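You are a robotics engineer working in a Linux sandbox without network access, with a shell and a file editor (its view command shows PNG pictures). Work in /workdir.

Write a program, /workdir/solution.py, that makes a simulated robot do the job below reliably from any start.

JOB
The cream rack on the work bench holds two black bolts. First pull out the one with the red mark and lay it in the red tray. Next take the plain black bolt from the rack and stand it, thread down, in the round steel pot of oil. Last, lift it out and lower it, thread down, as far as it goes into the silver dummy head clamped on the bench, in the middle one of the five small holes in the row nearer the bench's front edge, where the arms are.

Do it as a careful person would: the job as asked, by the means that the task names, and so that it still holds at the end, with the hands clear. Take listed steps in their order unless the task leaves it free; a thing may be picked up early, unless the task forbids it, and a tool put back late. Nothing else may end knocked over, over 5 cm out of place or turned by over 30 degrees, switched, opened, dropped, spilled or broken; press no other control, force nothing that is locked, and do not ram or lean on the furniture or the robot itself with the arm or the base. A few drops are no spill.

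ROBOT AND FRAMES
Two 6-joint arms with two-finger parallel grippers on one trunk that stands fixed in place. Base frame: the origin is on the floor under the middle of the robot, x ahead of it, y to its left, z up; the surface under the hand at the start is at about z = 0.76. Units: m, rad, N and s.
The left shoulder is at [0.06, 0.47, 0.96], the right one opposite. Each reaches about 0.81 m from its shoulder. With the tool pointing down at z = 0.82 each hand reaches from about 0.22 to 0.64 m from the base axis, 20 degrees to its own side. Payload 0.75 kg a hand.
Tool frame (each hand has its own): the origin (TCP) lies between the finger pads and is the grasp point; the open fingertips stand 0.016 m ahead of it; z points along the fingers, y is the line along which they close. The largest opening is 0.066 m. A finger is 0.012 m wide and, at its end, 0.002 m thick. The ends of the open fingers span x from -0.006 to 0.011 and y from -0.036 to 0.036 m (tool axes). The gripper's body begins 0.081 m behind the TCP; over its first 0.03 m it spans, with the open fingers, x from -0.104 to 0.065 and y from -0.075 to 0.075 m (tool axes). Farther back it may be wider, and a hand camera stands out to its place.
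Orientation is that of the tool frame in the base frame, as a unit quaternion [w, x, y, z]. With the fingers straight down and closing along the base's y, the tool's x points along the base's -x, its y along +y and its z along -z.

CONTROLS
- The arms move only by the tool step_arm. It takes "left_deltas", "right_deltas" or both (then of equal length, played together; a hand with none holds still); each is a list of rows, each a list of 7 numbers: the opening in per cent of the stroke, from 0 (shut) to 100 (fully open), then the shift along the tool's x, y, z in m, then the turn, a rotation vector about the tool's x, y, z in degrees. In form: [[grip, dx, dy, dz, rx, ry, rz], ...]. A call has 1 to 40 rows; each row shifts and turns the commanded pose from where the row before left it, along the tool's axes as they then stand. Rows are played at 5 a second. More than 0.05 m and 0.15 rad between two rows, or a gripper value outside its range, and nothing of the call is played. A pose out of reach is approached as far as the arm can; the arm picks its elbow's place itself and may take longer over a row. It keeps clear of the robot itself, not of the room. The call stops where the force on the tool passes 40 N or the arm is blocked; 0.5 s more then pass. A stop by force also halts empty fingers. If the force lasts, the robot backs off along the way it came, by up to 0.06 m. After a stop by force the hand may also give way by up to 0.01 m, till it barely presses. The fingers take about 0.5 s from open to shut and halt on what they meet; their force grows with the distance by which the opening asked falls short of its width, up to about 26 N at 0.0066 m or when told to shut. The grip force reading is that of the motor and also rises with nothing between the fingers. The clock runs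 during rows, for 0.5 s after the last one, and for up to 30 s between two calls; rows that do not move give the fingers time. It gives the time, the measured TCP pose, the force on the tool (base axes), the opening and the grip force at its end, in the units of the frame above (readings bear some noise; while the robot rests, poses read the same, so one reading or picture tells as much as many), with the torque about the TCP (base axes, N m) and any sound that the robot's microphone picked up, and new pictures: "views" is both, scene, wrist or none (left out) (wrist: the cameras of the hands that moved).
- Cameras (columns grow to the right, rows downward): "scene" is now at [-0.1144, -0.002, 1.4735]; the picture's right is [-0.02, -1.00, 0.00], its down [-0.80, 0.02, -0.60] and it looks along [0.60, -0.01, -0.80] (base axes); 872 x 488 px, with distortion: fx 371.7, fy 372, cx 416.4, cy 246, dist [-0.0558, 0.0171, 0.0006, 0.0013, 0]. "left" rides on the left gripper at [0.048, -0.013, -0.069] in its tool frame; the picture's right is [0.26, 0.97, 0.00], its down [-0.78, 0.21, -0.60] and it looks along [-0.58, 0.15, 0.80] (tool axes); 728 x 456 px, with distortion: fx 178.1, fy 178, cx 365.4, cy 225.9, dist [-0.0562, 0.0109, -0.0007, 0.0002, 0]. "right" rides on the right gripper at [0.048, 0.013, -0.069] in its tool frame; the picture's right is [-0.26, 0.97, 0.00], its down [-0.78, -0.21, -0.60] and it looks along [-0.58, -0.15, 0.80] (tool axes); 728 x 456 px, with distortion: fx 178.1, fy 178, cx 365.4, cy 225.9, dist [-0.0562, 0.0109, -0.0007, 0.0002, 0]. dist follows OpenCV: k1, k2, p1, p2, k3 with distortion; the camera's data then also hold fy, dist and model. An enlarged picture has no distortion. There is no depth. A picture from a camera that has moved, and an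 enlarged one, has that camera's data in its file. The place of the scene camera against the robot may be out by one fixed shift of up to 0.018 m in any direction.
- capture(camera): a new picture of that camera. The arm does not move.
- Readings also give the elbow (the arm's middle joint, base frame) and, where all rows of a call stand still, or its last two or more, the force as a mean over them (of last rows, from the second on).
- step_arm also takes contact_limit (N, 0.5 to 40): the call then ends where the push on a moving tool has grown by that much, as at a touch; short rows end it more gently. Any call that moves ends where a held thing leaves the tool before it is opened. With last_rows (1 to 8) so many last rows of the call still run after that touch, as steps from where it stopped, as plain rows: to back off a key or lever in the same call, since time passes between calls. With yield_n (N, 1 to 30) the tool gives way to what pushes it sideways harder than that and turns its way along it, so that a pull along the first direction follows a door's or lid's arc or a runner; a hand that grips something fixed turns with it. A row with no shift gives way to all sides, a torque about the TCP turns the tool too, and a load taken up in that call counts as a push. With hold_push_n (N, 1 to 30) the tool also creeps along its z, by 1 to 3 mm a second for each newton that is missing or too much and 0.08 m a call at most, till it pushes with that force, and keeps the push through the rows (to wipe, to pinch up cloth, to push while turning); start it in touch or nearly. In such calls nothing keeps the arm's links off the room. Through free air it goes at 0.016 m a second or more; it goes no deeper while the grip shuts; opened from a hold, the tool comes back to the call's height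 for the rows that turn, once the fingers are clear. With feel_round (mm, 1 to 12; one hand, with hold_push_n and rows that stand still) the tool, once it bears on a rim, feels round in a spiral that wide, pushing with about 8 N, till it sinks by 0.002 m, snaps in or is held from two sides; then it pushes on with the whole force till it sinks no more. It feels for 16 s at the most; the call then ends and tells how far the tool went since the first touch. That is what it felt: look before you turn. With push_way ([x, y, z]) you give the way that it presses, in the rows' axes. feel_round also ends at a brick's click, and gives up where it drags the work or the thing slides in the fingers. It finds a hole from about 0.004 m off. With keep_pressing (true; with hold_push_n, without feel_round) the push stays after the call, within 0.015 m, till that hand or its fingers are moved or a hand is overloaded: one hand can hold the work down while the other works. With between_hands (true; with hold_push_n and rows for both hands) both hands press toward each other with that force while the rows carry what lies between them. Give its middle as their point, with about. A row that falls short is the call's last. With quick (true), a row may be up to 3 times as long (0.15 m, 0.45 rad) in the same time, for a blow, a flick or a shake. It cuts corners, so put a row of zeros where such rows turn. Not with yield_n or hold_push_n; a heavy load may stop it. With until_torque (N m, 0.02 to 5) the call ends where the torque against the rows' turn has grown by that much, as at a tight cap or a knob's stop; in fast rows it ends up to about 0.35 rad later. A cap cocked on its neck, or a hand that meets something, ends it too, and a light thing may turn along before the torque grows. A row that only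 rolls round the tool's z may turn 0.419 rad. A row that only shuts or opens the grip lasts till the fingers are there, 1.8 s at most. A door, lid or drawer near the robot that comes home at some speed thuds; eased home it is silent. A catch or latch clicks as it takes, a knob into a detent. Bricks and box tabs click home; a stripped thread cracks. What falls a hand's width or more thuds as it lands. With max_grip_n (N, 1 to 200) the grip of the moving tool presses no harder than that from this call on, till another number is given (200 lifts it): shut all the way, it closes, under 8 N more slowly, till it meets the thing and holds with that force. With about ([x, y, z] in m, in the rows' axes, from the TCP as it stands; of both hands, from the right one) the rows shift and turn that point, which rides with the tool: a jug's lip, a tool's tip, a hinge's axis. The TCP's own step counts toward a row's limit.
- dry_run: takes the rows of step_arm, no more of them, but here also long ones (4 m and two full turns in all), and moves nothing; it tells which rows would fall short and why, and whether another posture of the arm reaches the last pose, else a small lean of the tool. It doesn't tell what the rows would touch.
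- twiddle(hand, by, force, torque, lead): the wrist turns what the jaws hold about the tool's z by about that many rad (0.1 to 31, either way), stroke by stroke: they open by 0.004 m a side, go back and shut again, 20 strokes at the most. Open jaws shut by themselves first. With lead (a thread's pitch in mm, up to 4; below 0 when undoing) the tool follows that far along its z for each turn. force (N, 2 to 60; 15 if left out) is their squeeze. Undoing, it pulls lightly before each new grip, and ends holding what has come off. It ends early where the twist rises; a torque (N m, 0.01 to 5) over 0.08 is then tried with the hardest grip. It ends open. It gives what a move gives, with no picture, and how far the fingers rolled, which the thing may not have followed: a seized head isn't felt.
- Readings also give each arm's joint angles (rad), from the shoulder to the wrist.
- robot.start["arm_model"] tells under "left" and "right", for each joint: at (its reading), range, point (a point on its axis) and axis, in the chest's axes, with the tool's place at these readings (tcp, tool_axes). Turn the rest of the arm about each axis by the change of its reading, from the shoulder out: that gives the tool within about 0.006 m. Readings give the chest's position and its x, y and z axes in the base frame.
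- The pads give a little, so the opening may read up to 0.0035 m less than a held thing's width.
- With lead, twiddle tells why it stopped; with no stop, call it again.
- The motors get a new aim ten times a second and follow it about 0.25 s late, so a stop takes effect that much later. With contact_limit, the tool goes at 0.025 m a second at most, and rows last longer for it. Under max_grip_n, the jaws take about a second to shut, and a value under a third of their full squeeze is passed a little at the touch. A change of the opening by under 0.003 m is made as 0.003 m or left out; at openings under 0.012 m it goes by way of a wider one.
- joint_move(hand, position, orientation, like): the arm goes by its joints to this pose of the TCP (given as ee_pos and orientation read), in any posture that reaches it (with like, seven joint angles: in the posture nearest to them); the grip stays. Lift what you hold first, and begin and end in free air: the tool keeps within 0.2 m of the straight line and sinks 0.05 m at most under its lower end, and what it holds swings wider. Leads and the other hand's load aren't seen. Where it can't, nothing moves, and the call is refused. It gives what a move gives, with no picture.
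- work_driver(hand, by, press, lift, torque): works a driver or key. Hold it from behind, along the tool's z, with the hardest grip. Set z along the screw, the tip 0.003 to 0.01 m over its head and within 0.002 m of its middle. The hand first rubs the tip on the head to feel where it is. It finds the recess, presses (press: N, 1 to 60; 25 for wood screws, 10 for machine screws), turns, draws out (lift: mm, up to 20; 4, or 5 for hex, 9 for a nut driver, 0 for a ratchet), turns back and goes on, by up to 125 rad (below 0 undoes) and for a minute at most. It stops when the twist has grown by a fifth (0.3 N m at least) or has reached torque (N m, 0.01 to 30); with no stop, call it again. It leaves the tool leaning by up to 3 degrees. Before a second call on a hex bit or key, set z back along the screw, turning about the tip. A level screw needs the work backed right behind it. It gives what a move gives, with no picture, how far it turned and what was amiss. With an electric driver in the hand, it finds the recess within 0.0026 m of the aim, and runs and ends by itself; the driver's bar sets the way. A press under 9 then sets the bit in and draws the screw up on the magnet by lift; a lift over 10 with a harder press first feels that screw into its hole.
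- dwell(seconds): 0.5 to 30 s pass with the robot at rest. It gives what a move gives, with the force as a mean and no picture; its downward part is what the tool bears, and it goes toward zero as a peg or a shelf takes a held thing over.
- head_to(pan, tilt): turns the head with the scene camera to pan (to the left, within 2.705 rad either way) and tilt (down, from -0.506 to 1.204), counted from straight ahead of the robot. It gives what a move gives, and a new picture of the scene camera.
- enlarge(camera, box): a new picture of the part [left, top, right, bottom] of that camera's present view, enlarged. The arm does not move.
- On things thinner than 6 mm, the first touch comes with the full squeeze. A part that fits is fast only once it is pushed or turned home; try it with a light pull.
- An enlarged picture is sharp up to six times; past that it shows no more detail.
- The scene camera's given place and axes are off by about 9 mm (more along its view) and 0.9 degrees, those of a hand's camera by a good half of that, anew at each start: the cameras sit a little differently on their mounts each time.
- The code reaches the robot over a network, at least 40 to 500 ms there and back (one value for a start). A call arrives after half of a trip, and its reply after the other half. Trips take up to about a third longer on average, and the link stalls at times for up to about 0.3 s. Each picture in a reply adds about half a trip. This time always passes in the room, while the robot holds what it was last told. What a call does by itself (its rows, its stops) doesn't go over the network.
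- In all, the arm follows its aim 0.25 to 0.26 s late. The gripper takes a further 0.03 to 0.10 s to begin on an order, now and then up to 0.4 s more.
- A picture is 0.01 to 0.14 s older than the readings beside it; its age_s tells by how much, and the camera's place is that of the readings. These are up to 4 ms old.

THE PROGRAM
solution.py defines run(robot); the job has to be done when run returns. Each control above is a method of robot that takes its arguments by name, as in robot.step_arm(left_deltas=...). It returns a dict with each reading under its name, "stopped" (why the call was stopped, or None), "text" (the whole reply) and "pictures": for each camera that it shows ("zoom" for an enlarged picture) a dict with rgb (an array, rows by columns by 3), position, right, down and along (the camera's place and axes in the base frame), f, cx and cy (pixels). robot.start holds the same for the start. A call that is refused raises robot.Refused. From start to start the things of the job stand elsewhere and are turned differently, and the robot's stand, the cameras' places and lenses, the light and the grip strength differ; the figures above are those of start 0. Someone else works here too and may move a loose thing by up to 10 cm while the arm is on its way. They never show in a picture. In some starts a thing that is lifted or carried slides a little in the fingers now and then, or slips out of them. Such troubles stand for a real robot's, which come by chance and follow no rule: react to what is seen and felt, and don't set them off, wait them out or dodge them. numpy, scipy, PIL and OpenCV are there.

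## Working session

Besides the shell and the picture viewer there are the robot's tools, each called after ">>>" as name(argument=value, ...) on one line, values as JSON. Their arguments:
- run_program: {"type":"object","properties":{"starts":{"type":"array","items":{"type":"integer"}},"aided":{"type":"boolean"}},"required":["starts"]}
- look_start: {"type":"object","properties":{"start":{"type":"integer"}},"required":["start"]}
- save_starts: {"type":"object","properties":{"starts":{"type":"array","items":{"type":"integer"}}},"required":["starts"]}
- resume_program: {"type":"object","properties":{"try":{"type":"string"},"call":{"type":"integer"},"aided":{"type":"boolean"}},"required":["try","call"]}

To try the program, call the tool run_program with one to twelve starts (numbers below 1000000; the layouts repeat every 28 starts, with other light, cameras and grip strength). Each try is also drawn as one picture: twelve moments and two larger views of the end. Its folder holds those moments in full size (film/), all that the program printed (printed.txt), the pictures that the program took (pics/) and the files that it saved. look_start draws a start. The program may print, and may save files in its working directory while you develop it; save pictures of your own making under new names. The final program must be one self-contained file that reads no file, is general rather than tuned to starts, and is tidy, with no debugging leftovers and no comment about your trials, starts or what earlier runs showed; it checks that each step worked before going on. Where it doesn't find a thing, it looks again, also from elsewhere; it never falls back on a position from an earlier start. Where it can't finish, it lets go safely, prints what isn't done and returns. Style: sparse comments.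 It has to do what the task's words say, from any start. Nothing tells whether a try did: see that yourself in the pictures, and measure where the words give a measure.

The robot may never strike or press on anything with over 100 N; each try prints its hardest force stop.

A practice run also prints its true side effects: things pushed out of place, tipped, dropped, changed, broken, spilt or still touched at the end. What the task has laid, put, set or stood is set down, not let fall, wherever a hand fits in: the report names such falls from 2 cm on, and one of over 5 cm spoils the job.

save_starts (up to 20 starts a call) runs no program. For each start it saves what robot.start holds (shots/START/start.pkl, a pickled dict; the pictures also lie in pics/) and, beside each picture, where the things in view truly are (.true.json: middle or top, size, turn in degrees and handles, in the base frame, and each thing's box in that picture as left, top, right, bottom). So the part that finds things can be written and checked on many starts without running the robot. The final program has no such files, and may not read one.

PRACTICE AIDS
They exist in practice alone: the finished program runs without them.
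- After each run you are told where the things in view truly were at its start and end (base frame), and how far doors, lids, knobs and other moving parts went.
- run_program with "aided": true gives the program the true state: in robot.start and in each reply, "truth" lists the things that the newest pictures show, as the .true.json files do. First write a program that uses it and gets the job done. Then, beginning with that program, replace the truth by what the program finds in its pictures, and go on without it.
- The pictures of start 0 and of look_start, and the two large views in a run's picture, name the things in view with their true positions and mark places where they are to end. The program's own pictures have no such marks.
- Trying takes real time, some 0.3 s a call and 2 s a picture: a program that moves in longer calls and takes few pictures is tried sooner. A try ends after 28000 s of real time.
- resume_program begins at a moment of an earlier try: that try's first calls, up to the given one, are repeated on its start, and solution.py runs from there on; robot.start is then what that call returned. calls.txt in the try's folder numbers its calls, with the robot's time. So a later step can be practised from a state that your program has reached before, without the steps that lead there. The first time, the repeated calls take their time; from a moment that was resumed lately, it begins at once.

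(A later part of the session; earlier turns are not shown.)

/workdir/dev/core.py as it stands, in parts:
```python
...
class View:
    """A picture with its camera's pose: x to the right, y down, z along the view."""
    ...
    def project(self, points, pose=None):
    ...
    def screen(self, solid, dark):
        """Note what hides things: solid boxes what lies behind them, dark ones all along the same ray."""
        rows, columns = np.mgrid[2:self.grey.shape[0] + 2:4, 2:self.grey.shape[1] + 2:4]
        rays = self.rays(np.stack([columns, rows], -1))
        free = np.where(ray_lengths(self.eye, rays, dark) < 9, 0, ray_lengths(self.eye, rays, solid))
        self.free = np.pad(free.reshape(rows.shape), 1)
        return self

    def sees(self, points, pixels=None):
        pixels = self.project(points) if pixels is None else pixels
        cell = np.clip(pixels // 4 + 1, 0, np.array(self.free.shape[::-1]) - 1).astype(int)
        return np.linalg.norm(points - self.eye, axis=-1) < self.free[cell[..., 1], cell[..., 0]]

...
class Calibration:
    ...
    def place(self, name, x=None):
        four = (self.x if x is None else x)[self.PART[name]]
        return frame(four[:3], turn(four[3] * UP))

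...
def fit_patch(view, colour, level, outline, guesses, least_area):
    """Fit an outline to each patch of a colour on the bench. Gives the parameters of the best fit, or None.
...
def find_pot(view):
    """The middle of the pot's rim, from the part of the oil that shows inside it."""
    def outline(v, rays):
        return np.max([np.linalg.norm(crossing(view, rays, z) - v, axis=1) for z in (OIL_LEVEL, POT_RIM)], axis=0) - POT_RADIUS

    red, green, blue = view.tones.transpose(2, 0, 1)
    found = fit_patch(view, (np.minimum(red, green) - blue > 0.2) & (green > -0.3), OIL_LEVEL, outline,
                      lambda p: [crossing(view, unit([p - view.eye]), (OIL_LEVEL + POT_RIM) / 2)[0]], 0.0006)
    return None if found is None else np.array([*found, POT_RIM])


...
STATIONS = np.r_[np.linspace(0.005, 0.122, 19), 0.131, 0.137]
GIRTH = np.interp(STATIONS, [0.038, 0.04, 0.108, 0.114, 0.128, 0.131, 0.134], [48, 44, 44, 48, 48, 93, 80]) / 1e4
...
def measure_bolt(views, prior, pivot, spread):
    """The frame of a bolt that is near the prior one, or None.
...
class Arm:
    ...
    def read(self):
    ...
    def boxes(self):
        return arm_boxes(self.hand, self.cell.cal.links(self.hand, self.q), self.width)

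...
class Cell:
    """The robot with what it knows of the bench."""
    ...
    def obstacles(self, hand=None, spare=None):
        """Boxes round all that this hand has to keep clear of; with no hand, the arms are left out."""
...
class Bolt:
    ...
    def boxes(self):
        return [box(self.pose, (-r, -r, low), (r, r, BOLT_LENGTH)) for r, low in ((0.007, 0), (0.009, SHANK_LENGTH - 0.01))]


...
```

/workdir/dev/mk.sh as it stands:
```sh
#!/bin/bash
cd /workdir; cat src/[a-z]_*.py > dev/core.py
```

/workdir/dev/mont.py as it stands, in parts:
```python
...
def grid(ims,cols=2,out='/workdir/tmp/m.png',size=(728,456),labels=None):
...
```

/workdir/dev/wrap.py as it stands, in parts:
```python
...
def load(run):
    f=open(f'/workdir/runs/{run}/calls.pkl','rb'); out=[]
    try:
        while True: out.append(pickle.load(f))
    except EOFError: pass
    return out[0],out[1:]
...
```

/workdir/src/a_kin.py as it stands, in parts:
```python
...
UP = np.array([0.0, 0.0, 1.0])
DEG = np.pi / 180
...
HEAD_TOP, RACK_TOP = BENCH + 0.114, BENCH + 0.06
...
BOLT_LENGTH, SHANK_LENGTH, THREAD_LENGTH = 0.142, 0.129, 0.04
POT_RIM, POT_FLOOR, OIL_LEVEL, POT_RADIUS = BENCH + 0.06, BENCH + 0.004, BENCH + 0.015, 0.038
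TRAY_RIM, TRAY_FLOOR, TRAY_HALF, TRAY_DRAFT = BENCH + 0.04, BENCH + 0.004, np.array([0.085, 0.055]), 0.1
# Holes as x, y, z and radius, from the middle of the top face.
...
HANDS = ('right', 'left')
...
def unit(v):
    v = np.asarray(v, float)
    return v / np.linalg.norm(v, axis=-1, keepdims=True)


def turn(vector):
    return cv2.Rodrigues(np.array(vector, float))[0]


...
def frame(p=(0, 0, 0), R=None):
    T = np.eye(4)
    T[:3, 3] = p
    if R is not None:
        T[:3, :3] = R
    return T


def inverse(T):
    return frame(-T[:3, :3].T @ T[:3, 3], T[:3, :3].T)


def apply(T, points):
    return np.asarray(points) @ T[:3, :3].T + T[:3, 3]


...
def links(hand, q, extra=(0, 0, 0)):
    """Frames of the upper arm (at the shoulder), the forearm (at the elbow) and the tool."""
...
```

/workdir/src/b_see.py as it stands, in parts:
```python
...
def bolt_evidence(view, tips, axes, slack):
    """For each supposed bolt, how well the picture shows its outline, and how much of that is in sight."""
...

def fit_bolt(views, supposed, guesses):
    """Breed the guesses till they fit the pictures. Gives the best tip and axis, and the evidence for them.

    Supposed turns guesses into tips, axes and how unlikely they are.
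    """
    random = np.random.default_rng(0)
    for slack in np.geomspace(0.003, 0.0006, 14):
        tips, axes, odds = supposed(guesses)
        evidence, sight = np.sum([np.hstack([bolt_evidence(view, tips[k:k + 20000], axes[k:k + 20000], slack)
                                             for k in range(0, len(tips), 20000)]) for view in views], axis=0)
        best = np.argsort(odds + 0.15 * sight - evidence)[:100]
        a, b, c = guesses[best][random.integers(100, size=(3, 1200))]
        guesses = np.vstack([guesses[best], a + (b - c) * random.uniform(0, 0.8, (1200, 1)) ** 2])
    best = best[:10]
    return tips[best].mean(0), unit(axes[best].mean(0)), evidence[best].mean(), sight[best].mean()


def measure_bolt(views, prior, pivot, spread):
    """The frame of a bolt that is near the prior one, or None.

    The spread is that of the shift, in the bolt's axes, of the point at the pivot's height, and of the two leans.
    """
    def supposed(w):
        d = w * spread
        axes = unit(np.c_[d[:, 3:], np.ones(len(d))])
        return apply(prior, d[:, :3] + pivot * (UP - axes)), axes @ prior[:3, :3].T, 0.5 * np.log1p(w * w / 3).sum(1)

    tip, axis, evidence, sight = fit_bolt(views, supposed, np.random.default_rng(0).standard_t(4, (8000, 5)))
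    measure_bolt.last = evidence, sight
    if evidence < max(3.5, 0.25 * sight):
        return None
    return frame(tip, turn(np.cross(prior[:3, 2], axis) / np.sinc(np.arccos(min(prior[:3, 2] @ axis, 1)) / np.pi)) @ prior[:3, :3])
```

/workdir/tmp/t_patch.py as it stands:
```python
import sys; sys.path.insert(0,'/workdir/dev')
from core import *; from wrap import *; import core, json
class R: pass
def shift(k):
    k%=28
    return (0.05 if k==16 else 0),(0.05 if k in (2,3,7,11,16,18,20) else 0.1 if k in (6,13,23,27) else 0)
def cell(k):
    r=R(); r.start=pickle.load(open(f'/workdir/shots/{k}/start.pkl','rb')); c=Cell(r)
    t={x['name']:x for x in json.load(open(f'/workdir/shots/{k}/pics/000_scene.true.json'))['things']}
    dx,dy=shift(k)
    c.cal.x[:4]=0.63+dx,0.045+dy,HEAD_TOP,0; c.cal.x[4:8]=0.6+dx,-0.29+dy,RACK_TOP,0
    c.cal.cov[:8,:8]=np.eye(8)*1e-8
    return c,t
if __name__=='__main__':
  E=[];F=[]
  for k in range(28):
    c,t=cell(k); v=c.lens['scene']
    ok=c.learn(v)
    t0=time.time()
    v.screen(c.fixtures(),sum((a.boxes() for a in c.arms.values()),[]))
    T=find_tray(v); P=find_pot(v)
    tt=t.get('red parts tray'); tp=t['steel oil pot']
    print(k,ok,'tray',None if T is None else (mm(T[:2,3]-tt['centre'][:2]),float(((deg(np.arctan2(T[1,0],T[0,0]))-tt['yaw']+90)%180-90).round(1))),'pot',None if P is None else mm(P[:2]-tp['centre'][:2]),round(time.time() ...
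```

View /workdir/tmp/m.png

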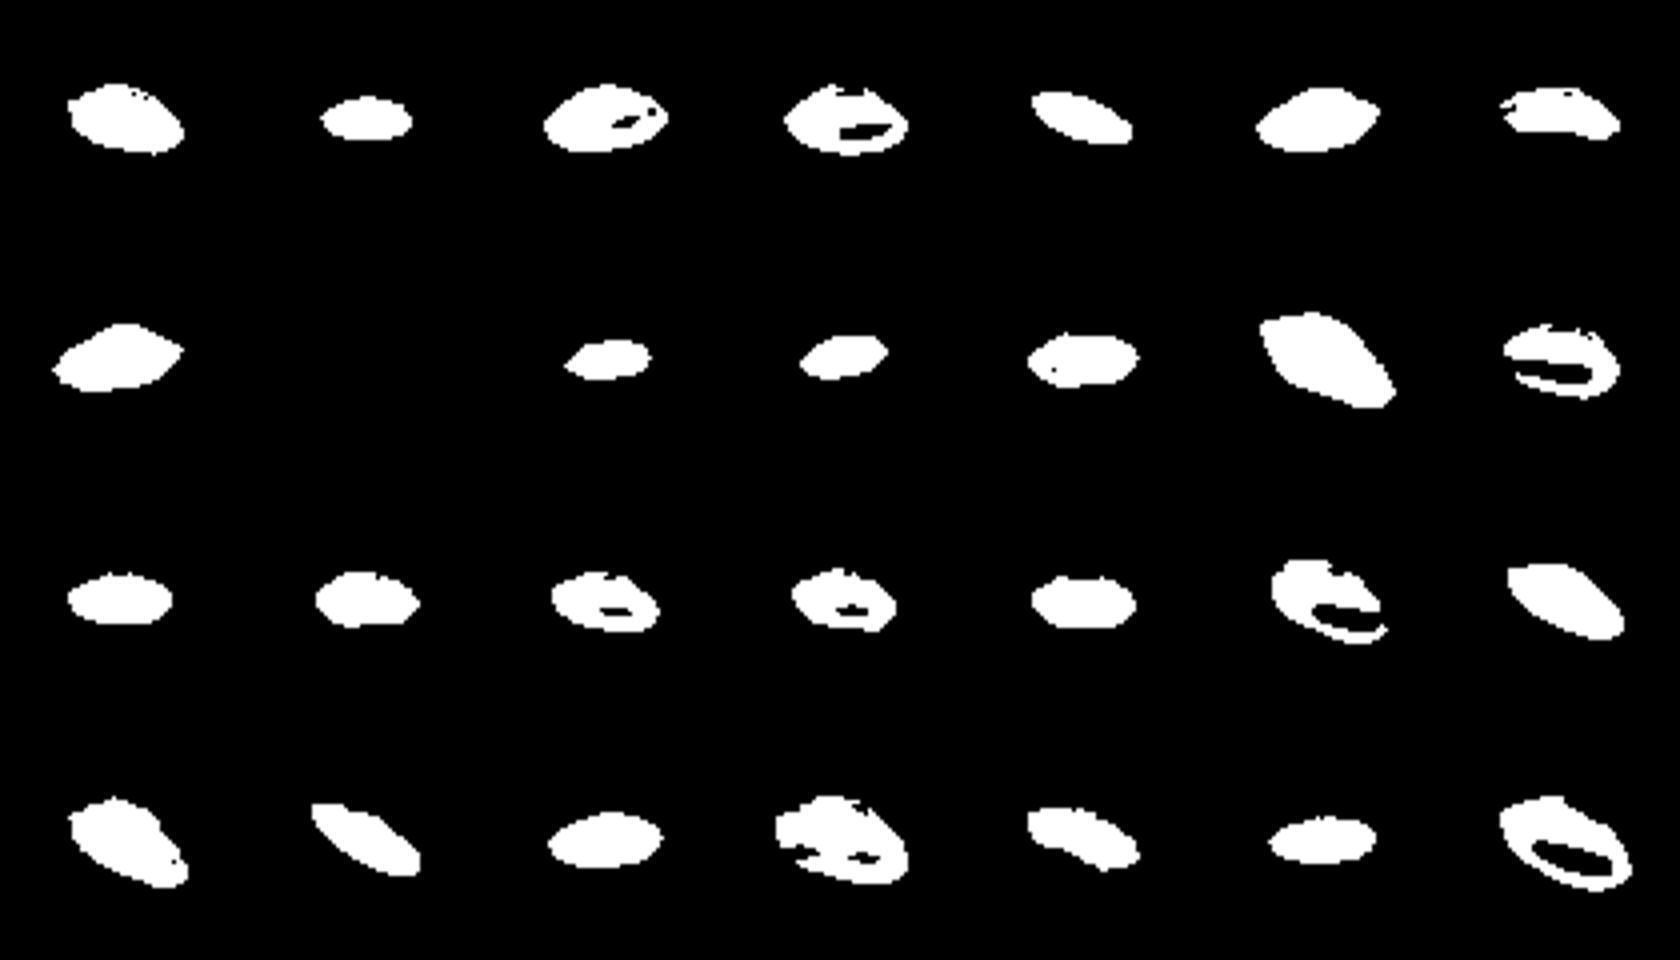

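```bash
cd /workdir; sed -i 's/BENCH + 0.015, 0.038/BENCH + 0.008, 0.039/; s/np.array(\[0.085, 0.055\]), 0.1$/np.array([0.085, 0.055]), 0.04/' src/a_kin.py
python - <<'E'
p='/workdir/src/b_see.py'; s=open(p).read()
s=s.replace('''    found = fit_patch(view, (np.minimum(red, green) - blue > 0.2) & (green > -0.3), OIL_LEVEL, outline,
''','''    oil = (np.minimum(red, green) - blue > 0.2) & (green > -1) | (view.rgb[..., :2].min(2) > 245)
    found = fit_patch(view, oil, OIL_LEVEL + 0.01, outline,
''')
open(p,'w').write(s)
E
bash dev/mk.sh; python tmp/t_patch.py
cat > tmp/t_bolt.py <<'E'
import sys; sys.path.insert(0,'/workdir/dev')
from core import *; from wrap import *; import core, mont
run='017_start0'
s,calls=load(run); calls=[c for c in calls if isinstance(c[2],dict)]
shots={x[0]:x for x in pickle.load(open(f'/workdir/runs/{run}/shots.pkl','rb'))}
class R: start=s
c=Cell(R)
def view(n):
    _,cam,name,pose,holder,vp,x,qs,ws=shots[n]
    c.cal.x=x
    for h in HANDS: c.arms[h].q=qs[h]; c.arms[h].width=ws[h]
    W=c.cal.place('rack')@inverse(frame((0.6,-0.29,RACK_TOP)))
    c.tray=W@frame((0.302,0.04,TRAY_RIM),turn(-42*DEG*UP)); c.pot=apply(W,(0.335,-0.163,POT_RIM))
    v=View(cam,mont.pic(calls,n)); v.pose=vp
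    return v.screen(c.obstacles(),sum((a.boxes() for a in c.arms.values()),[]))
def draw(v,T):
    im=v.rgb.copy()
    if T is not None:
        m=apply(T,np.r_[0,STATIONS,BOLT_LENGTH][:,None]*UP); side=unit(np.cross(T[:3,2],T[:3,3]-v.eye)); see=v.sees(m)
        for k in (-1,1):
            for p,ok in zip(v.project(m+k*side*np.r_[0.0037,GIRTH,0.0078][:,None]),see):
                cv2.circle(im,tuple((p*16).astype(int)),24,(0,255,0) if ok else (255,0,255),-1,cv2.LINE_AA,4)
    return im
if __name__=='__main__':
  ims=[];labs=[]; rng=np.random.default_rng(1)
  for group in [(43,44),(49,50),(53,54),(62,63),(69,70),(72,73),(86,87),(96,97),(101,102),(109,110),(120,121),(129,130)]:
    vs=[view(n) for n in group]; _,cam,name,pose,holder,vp,x,qs,ws=shots[group[0]]
    tool=c.cal.links(cam,qs[cam])[2]; y=unit(np.cross(np.cross(pose[:3,2],tool[:3,1]),pose[:3,2])); pose=frame(pose[:3,3],np.column_stack([np.cross(y,pose[:3,2]),y,pose[:3,2]]))
    pivot=apply(inverse(pose),tool[:3,3])[2]
    t=[x for x in calls[group[0]-1][2]['truth'] if x['name'].startswith('red-' if name=='red' else 'head b')][0]
    print(group,'truth',t['centre'],t['tilt'])
    for k in range(3):
        d=rng.normal(size=3)*[0.002,0.008,6*DEG]*(k>0)
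        prior=pose@frame((d[0],0,pivot+d[1]),turn([0,d[2],0]))@frame(-pivot*UP); t0=time.time()
        T=measure_bolt(vs,prior,pivot,np.array([0.002,0.0008,0.006,6*DEG,0.6*DEG]))
        print('    ',mm(d[:2]),deg(d[2]),np.round(measure_bolt.last,1),None if T is None else (mm(apply(T,0.071*UP)),deg(np.arccos(T[2,2])),'tip',mm(apply(inverse(pose),T[:3,3]))),round(time.time()-t0,1))
    ims+=[draw(v,T) for v in vs]; labs+=group
  mont.grid(ims[:12],cols=3,size=(560,350),labels=labs[:12]); mont.grid(ims[12:],cols=3,size=(560,350),labels=labs[12:],out='/workdir/tmp/m2.png')
E
python tmp/t_bolt.py | sed 's/array//g; s/np.float64//g'
```

```text
0 True tray (array([0.3, 0.3]), 0.4) pot [-0.8 -1. ] 2.9
1 True tray (array([-0.5, -0.5]), 0.4) pot [-1.2 -2.4] 2.8
2 True tray (array([-0.,  0.]), 0.6) pot [-1.8 -1. ] 3.6
3 True tray (array([-0.4,  0.1]), 0.0) pot [-0.6 -1.5] 3.4
4 True tray (array([0.6, 1. ]), -0.4) pot [0.3 0.6] 3.0
5 True tray (array([-0.3,  0.7]), 0.4) pot [-1.1  1.7] 4.0
6 True tray (array([0.5, 0.5]), -0.3) pot [1.2 1.5] 3.2
7 True tray (array([-0.1,  0.1]), -0.1) pot [-1.1  1.7] 3.7
8 False tray (array([22.5,  5.6]), -0.6) pot [19.5  6.5] 2.4
9 True tray (array([ 0.3, -0.1]), 0.5) pot [-2.4 -3.6] 2.9
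10 True tray (array([-1. ,  0.1]), -0.6) pot [-0.9 -1.4] 3.0
11 True tray (array([-1.1, -0.3]), 0.3) pot [-1.5 -0.3] 3.1
12 True tray (array([ 0.3, -0.4]), -0.1) pot [-0.7 -0.9] 3.4
13 True tray (array([-0.4,  0.2]), 0.3) pot [-1.2 -0. ] 2.7
14 True tray (array([ 0.1, -0.2]), -0.4) pot [-0.3  0.9] 2.9
15 True tray (array([-0.8,  0.3]), -0.4) pot [-1.7 -1.3] 3.5
16 True tray (array([-1.4,  1.4]), -0.1) pot [-1.9 -0.9] 2.7
17 True tray (array([-1.2, -0.4]), 0.7) pot [-1.4 -0.7] 2.4
18 True tray (array([-0.5,  0.3]), 0.6) pot [-1.1 -1.1] 2.8
19 True tray (array([0.9, 0.1]), -0.1) pot [-1.2 -2.1] 2.4
20 True tray (array([-0.9,  1.2]), 0.4) pot [-1.  -0.9] 3.3
21 True tray (array([ 0.5, -0.1]), -0.7) pot [-2.  -1.3] 2.7
22 True tray (array([-0. ,  0.2]), -0.4) pot [-1. -1.] 3.1
23 True tray (array([-0.9, -0.1]), 0.0) pot [-1.2 -1.9] 3.2
24 True tray (array([0. , 0.5]), -0.5) pot [-1.5 -0.1] 3.1
25 True tray (array([-0.4, -0.1]), -0.3) pot [-0.4 -0.6] 3.1
26 True tray (array([-0.6,  0.2]), 0.0) pot [-0.8 -0.7] 3.2
27 True tray (array([ 0.3, -0.7]), 0.7) pot [-1.6 -0.6] 2.9
(43, 44) truth [0.55, -0.312, 0.837] 0
     [0. 0.] 0.0 [16.6 30. ] (([ 547.2, -312.4,  836.3]), (0.6), 'tip', ([ 0.5,  1. , -0.7])) 0.3
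     [-2.6  7.2] 2.7 [14.9 30. ] (([ 547.1, -312.7,  837.5]), (1.0), 'tip', ([0.7, 0.7, 0.5])) 0.2
     [-1.1  4.6] 2.2 [16.4 30. ] (([ 547.2, -312.4,  836.6]), (0.7), 'tip', ([ 0.7,  1.2, -0.4])) 0.2
(49, 50) truth [0.551, -0.31, 0.91] 0
     [0. 0.] 0.0 [15.7 35. ] (([ 548.4, -311.6,  910.8]), (0.5), 'tip', ([ 0.4, -0.9,  1.4])) 0.3
     [-1.5 -1.3] -2.9 [19.8 35. ] (([ 547.8, -311.5,  911. ]), (0.0), 'tip', ([-0.1,  0.2,  1.5])) 0.2
     [1.2 0.3] -1.8 [18.2 35. ] (([ 548.2, -311.5,  911. ]), (0.5), 'tip', ([ 0.5, -0.7,  1.6])) 0.2
(53, 54) truth [0.298, 0.043, 0.829] 83
     [-0. -0.] 0.0 [12.5 31. ] (([297.2,  42.6, 827.3]), (83.0), 'tip', ([ 2. ,  0.6, -0.6])) 0.3
     [-0.6 10.4] 6.0 [10.3 31. ] (([296.1,  42.6, 828.7]), (82.9), 'tip', ([ 0.5,  0.9, -1.2])) 0.2
     [ -5.4 -15.1] -1.0 [12.1 34. ] (([281.1,  56.5, 828.6]), (82.1), 'tip', ([ -0.8,  -0.1, -21.5])) 0.2
(62, 63) truth [0.5, -0.268, 0.837] 0
     [-0.  0.] 0.0 [16. 32.] (([ 498.1, -268.8,  842.2]), (0.1), 'tip', ([-0.2,  0.3,  5.2])) 0.3
     [ 4.2 -8.9] -2.3 [16.2 32. ] (([ 498.4, -268.5,  842.2]), (0.3), 'tip', ([0.7, 0.1, 5.2])) 0.2
     [4.1 5.2] 4.0 [16.7 32. ] (([ 497.9, -268.4,  842.2]), (0.6), 'tip', ([-0.6,  1. ,  5.3])) 0.2
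(69, 70) truth [0.501, -0.269, 0.909] 1
     [-0. -0.] 0.0 [16.3 36. ] (([ 500.5, -270.7,  908.1]), (0.8), 'tip', ([ 0.9, -0.5, -0.6])) 0.3
     [ 0.2 -9.8] -4.1 [16.8 34. ] (([ 500. , -270.4,  907.4]), (1.1), 'tip', ([ 0.5,  0.3, -1.3])) 0.2
     [-0.1 -7.6] -0.6 [15.3 36. ] (([ 500. , -270.7,  907.4]), (0.7), 'tip', ([ 1.2, -0.1, -1.4])) 0.2
(72, 73) truth [0.337, -0.162, 0.911] 0
     [0. 0.] -0.0 [15.7 34. ] (([ 336.3, -162. ,  910.5]), (0.5), 'tip', ([ 1. , -0.8, -0.4])) 0.3
     [1.2 7.1] 1.9 [18.3 33. ] (([ 335.1, -162.1,  910.7]), (0.3), 'tip', ([ 0.8,  0. , -0.1])) 0.2
     [-1.6  5.9] -3.0 [12.9 34. ] (([ 336. , -162.4,  911.2]), (1.0), 'tip', ([-0.2, -0.9,  0.3])) 0.2
(86, 87) truth [0.337, -0.161, 0.835] 0
     [ 0. -0.] 0.0 [ 9.5 22. ] (([ 336.2, -158.8,  834.2]), (0.3), 'tip', ([ 1.8,  0.8, -0.4])) 0.3
     [ -0. -10.] -1.9 [ 9.6 22. ] (([ 336.5, -158.7,  834.6]), (0.5), 'tip', ([ 2.2,  0.1, -0.1])) 0.2
     [0.1 2.2] -5.9 [10.4 22. ] (([ 337.1, -158.4,  834.6]), (1.4), 'tip', ([ 4. , -0.6, -0.1])) 0.2
(96, 97) truth [0.381, 0.001, 0.95] 0
     [-0.  0.] -0.0 [20.2 35. ] (([380.4,   0.7, 949.3]), (0.5), 'tip', ([ 1.3,  0.4, -0.7])) 0.3
     [0.5 6.1] -9.9 [19.3 35. ] (([380.7,   1.5, 949.3]), (0.4), 'tip', ([ 2.1,  0.1, -0.6])) 0.2
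     [0.5 9.8] -1.8 [20.6 35. ] (([380.5,   1.1, 949.3]), (0.4), 'tip', ([ 1.6,  0.4, -0.6])) 0.2
(101, 102) truth [0.382, 0.002, 0.951] 0
     [-0.  0.] 0.0 [20.7 33. ] (([380.6,   1.8, 950.3]), (0.1), 'tip', ([-0.2, -0.5, -0.4])) 0.3
     [ 1.8 -2.8] -8.9 [17.8 33. ] (([380.4,   1.4, 950.4]), (0.1), 'tip', ([ 0.4, -0.7, -0.2])) 0.2
     [-0.2 -3.6] 4.7 [20. 33.] (([380.6,   1.6, 950.2]), (0.3), 'tip', ([-0.3, -0.5, -0.5])) 0.2
(109, 110) truth [0.382, 0.001, 0.95] 1
     [ 0. -0.] -0.0 [15.3 31.1] (([381.3,   0.6, 947.2]), (2.7), 'tip', ([-3.1,  0.4, -2. ])) 0.3
     [1.8 5.4] -3.8 [15.3 30. ] (([381.1,  -0.2, 947.3]), (2.0), 'tip', ([-1.4, -0.4, -2. ])) 0.2
     [-0.   3.6] 2.8 [18.8 30. ] (([381.2,   1.4, 948.7]), (0.6), 'tip', ([-1.3, -0.3, -0.6])) 0.2
(120, 121) truth [0.585, 0.044, 0.95] 2
     [0. 0.] -0.0 [11.7 18. ] (([586.4,  44. , 943.4]), (4.5), 'tip', ([ 8.8,  0.2, -6.2])) 0.3
     [-0.5  8.4] -13.5 [12. 19.] (([590.9,  44.7, 940.7]), (6.8), 'tip', ([16.1,  1.2, -8.7])) 0.2
     [-0.3  0.3] -8.6 [11.9 19. ] (([589.4,  44.2, 940.8]), (7.1), 'tip', ([15. ,  0.7, -8.5])) 0.2
(129, 130) truth [0.588, 0.049, 0.944] 6
     [ 0. -0.] 0.0 [ 9.3 23. ] (([586.4,  46.5, 942.2]), (9.1), 'tip', ([12.7,  3.7, -4.2])) 0.3
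     [-0.3  5.4] 7.3 [10.6 23. ] (([592.4,  49.2, 939.2]), (15.7), 'tip', ([26.7,  5.3, -5.5])) 0.2
     [ 0.8 -7. ] -9.1 [12.4 23. ] (([593.3,  48.7, 940.9]), (12.2), 'tip', ([23.2,  4.8, -4.9])) 0.2
```

```bash
cd /workdir; python - <<'E'
p='/workdir/src/b_see.py'; s=open(p).read()
a=s.index('def fit_bolt'); 
s=s[:a]+'''def fit_bolt(views, supposed, guesses):
    """Breed the guesses, in m, till they fit the pictures. Gives the best tip and axis, and the evidence for them.

    Supposed turns guesses into tips, axes and how unlikely they are.
    """
    random = np.random.default_rng(0)
    for slack in np.maximum(np.geomspace(0.003, 0.0003, 30), 0.0007):
        tips, axes, odds = supposed(guesses)
        evidence, sight = np.sum([np.hstack([bolt_evidence(view, tips[k:k + 20000], axes[k:k + 20000], slack)
                                             for k in range(0, len(tips), 20000)]) for view in views], axis=0)
        best = np.argsort(odds + 0.15 * sight - evidence)[:100]
        a, b, c = guesses[best][random.integers(100, size=(3, 1500))]
        stride, jitter = random.uniform(0, 1, (2, 1500, 1)) ** 2
        guesses = np.vstack([guesses[best], a + stride * (b - c) + 2 * jitter * random.normal(0, slack, a.shape)])
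    best = best[:30]
    return tips[best].mean(0), unit(axes[best].mean(0)), evidence[best].mean(), sight[best].mean()


def measure_bolt(views, prior, pivot, spread):
    """The frame of a bolt that is near the prior one, or None.

    The spread is that of the shift, in the bolt's axes, of the point at the pivot's height, and of the two leans.
    """
    lever = 0.07
    spread = np.array(spread) * [1, 1, 1, lever, lever]

    def supposed(d):
        axes = unit(np.c_[d[:, 3:], np.full(len(d), lever)])
        return apply(prior, d[:, :3] + pivot * (UP - axes)), axes @ prior[:3, :3].T, np.log1p((d / spread) ** 2 / 3).sum(1)

    tip, axis, evidence, sight = fit_bolt(views, supposed, spread * np.random.default_rng(0).standard_t(4, (12000, 5)))
    measure_bolt.last = evidence, sight
    if evidence < max(3.5, 0.25 * sight):
        return None
    y = unit(prior[:3, 1] - axis * (prior[:3, 1] @ axis))
    return frame(tip, np.column_stack([np.cross(y, axis), y, axis]))


'''
open(p,'w').write(s)
E
bash dev/mk.sh;python tmp/t_bolt.py | sed 's/array//g; s/np.float64//g'
```

```text
(43, 44) truth [0.55, -0.312, 0.837] 0
     [0. 0.] 0.0 [17.5 30. ] (([ 547.1, -312.4,  835.6]), (0.4), 'tip', ([ 0.1,  1.3, -1.4])) 0.6
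     [-2.6  7.2] 2.7 [17.5 30. ] (([ 547.1, -312.4,  835.6]), (0.5), 'tip', ([ 0.3,  1.2, -1.4])) 0.5
     [-1.1  4.6] 2.2 [17.5 30. ] (([ 547.1, -312.4,  835.6]), (0.4), 'tip', ([ 0.2,  1.3, -1.4])) 0.5
(49, 50) truth [0.551, -0.31, 0.91] 0
     [0. 0.] 0.0 [23.2 35. ] (([ 548.2, -311.1,  910.1]), (0.4), 'tip', ([1. , 0.2, 0.6])) 0.6
     [-1.5 -1.3] -2.9 [23.3 35. ] (([ 548.2, -311.1,  910.1]), (0.5), 'tip', ([1.1, 0.2, 0.6])) 0.5
     [1.2 0.3] -1.8 [23.2 35. ] (([ 548.2, -311.1,  910.1]), (0.4), 'tip', ([1. , 0.2, 0.6])) 0.5
(53, 54) truth [0.298, 0.043, 0.829] 83
     [-0. -0.] 0.0 [21. 31.] (([296.9,  43.5, 829.1]), (82.6), 'tip', ([ 0.5,  1.2, -1.1])) 0.6
     [-0.6 10.4] 6.0 [21.1 31. ] (([296.9,  43.5, 829.4]), (82.3), 'tip', ([ 0.5,  1.2, -1.1])) 0.6
     [ -5.4 -15.1] -1.0 [20.4 34. ] (([285.8,  53.5, 828. ]), (80.7), 'tip', ([  2.2,   1.4, -16.1])) 0.6
(62, 63) truth [0.5, -0.268, 0.837] 0
     [-0.  0.] 0.0 [20.2 31. ] (([ 497.4, -268.5,  840. ]), (0.3), 'tip', ([-0.6,  1. ,  3. ])) 0.7
     [ 4.2 -8.9] -2.3 [20.2 31. ] (([ 497.5, -268.5,  839.9]), (0.2), 'tip', ([-0.4,  1. ,  3. ])) 0.6
     [4.1 5.2] 4.0 [20.2 31. ] (([ 497.4, -268.5,  840. ]), (0.3), 'tip', ([-0.6,  1. ,  3. ])) 0.6
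(69, 70) truth [0.501, -0.269, 0.909] 1
     [-0. -0.] 0.0 [21. 32.] (([ 499.2, -269.9,  909.1]), (0.6), 'tip', ([0.4, 0.1, 0.4])) 0.6
     [ 0.2 -9.8] -4.1 [21. 32.] (([ 499.3, -269.9,  908.9]), (0.5), 'tip', ([ 0.5, -0. ,  0.1])) 0.6
     [-0.1 -7.6] -0.6 [21. 32.] (([ 499.2, -270. ,  908.9]), (0.6), 'tip', ([ 0.4, -0. ,  0.2])) 0.6
(72, 73) truth [0.337, -0.162, 0.911] 0
     [0. 0.] -0.0 [19.5 33. ] (([ 335. , -162.3,  910.8]), (0.4), 'tip', ([ 0.9, -0.1, -0. ])) 0.6
     [1.2 7.1] 1.9 [19.4 33. ] (([ 335.1, -162.1,  911.2]), (0.2), 'tip', ([ 0.7, -0. ,  0.3])) 0.6
     [-1.6  5.9] -3.0 [19.5 33. ] (([ 335. , -162.3,  910.8]), (0.4), 'tip', ([ 0.8, -0.1, -0. ])) 0.5
(86, 87) truth [0.337, -0.161, 0.835] 0
     [ 0. -0.] 0.0 [13.3 21. ] (([ 335.6, -160.9,  834.8]), (0.4), 'tip', ([-1. , -0.3,  0.2])) 0.6
     [ -0. -10.] -1.9 [13.3 21. ] (([ 335.6, -160.9,  834.8]), (0.4), 'tip', ([-0.9, -0.2,  0.2])) 0.5
     [0.1 2.2] -5.9 [13.3 21. ] (([ 335.9, -160.4,  834.8]), (0.3), 'tip', ([ 0.2, -0.3,  0.1])) 0.5
(96, 97) truth [0.381, 0.001, 0.95] 0
     [-0.  0.] -0.0 [22.3 34. ] (([380.2,   0.9, 949.7]), (0.3), 'tip', ([ 1.3,  0.5, -0.2])) 0.6
     [0.5 6.1] -9.9 [22.2 33.7] (([380.2,   1. , 949.8]), (0.3), 'tip', ([ 1.4,  0.6, -0.1])) 0.5
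     [0.5 9.8] -1.8 [22.3 33.8] (([380.2,   1. , 949.8]), (0.3), 'tip', ([ 1.3,  0.5, -0.2])) 0.5
(101, 102) truth [0.382, 0.002, 0.951] 0
     [-0.  0.] 0.0 [22.3 33. ] (([380.8,   2.1, 950.7]), (0.2), 'tip', ([-0.7, -0.3,  0.1])) 0.6
     [ 1.8 -2.8] -8.9 [22.3 33. ] (([380.8,   2.1, 950.7]), (0.2), 'tip', ([-0.7, -0.3,  0.1])) 0.5
     [-0.2 -3.6] 4.7 [22.3 33. ] (([380.8,   2.2, 950.7]), (0.2), 'tip', ([-0.8, -0.3,  0. ])) 0.5
(109, 110) truth [0.382, 0.001, 0.95] 1
     [ 0. -0.] -0.0 [19.4 30. ] (([381.3,   1.9, 948.9]), (0.5), 'tip', ([-1.5, -0.3, -0.4])) 0.6
     [1.8 5.4] -3.8 [18.5 31. ] (([381.1,   0. , 948. ]), (2.6), 'tip', ([-2.3, -0.1, -1.3])) 0.6
     [-0.   3.6] 2.8 [19.4 30. ] (([381.3,   1.8, 948.9]), (0.5), 'tip', ([-1.5, -0.3, -0.4])) 0.5
(120, 121) truth [0.585, 0.044, 0.95] 2
     [0. 0.] -0.0 [12.5 18. ] (([585.1,  43.8, 946.8]), (3.0), 'tip', ([ 5.7, -0.1, -3. ])) 0.6
     [-0.5  8.4] -13.5 [12.2 19. ] (([583.9,  43.6, 954.7]), (1.7), 'tip', ([ 2.8, -0.2,  4.9])) 0.5
     [-0.3  0.3] -8.6 [12.5 18. ] (([585.3,  43.8, 946.7]), (3.5), 'tip', ([ 6.4, -0. , -3. ])) 0.5
(129, 130) truth [0.588, 0.049, 0.944] 6
     [ 0. -0.] 0.0 [14.2 23. ] (([588.2,  47.9, 943.6]), (6.7), 'tip', ([10.3,  1.9, -3.2])) 0.6
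     [-0.3  5.4] 7.3 [ 6.8 25. ] (([581.8,  42.6, 966. ]), (3.9), 'tip', ([-7.6,  0.2, 19. ])) 0.5
     [ 0.8 -7. ] -9.1 [12.3 23. ] (([592.8,  48.4, 940.7]), (11.0), 'tip', ([21.5,  5.9, -5.3])) 0.5
```

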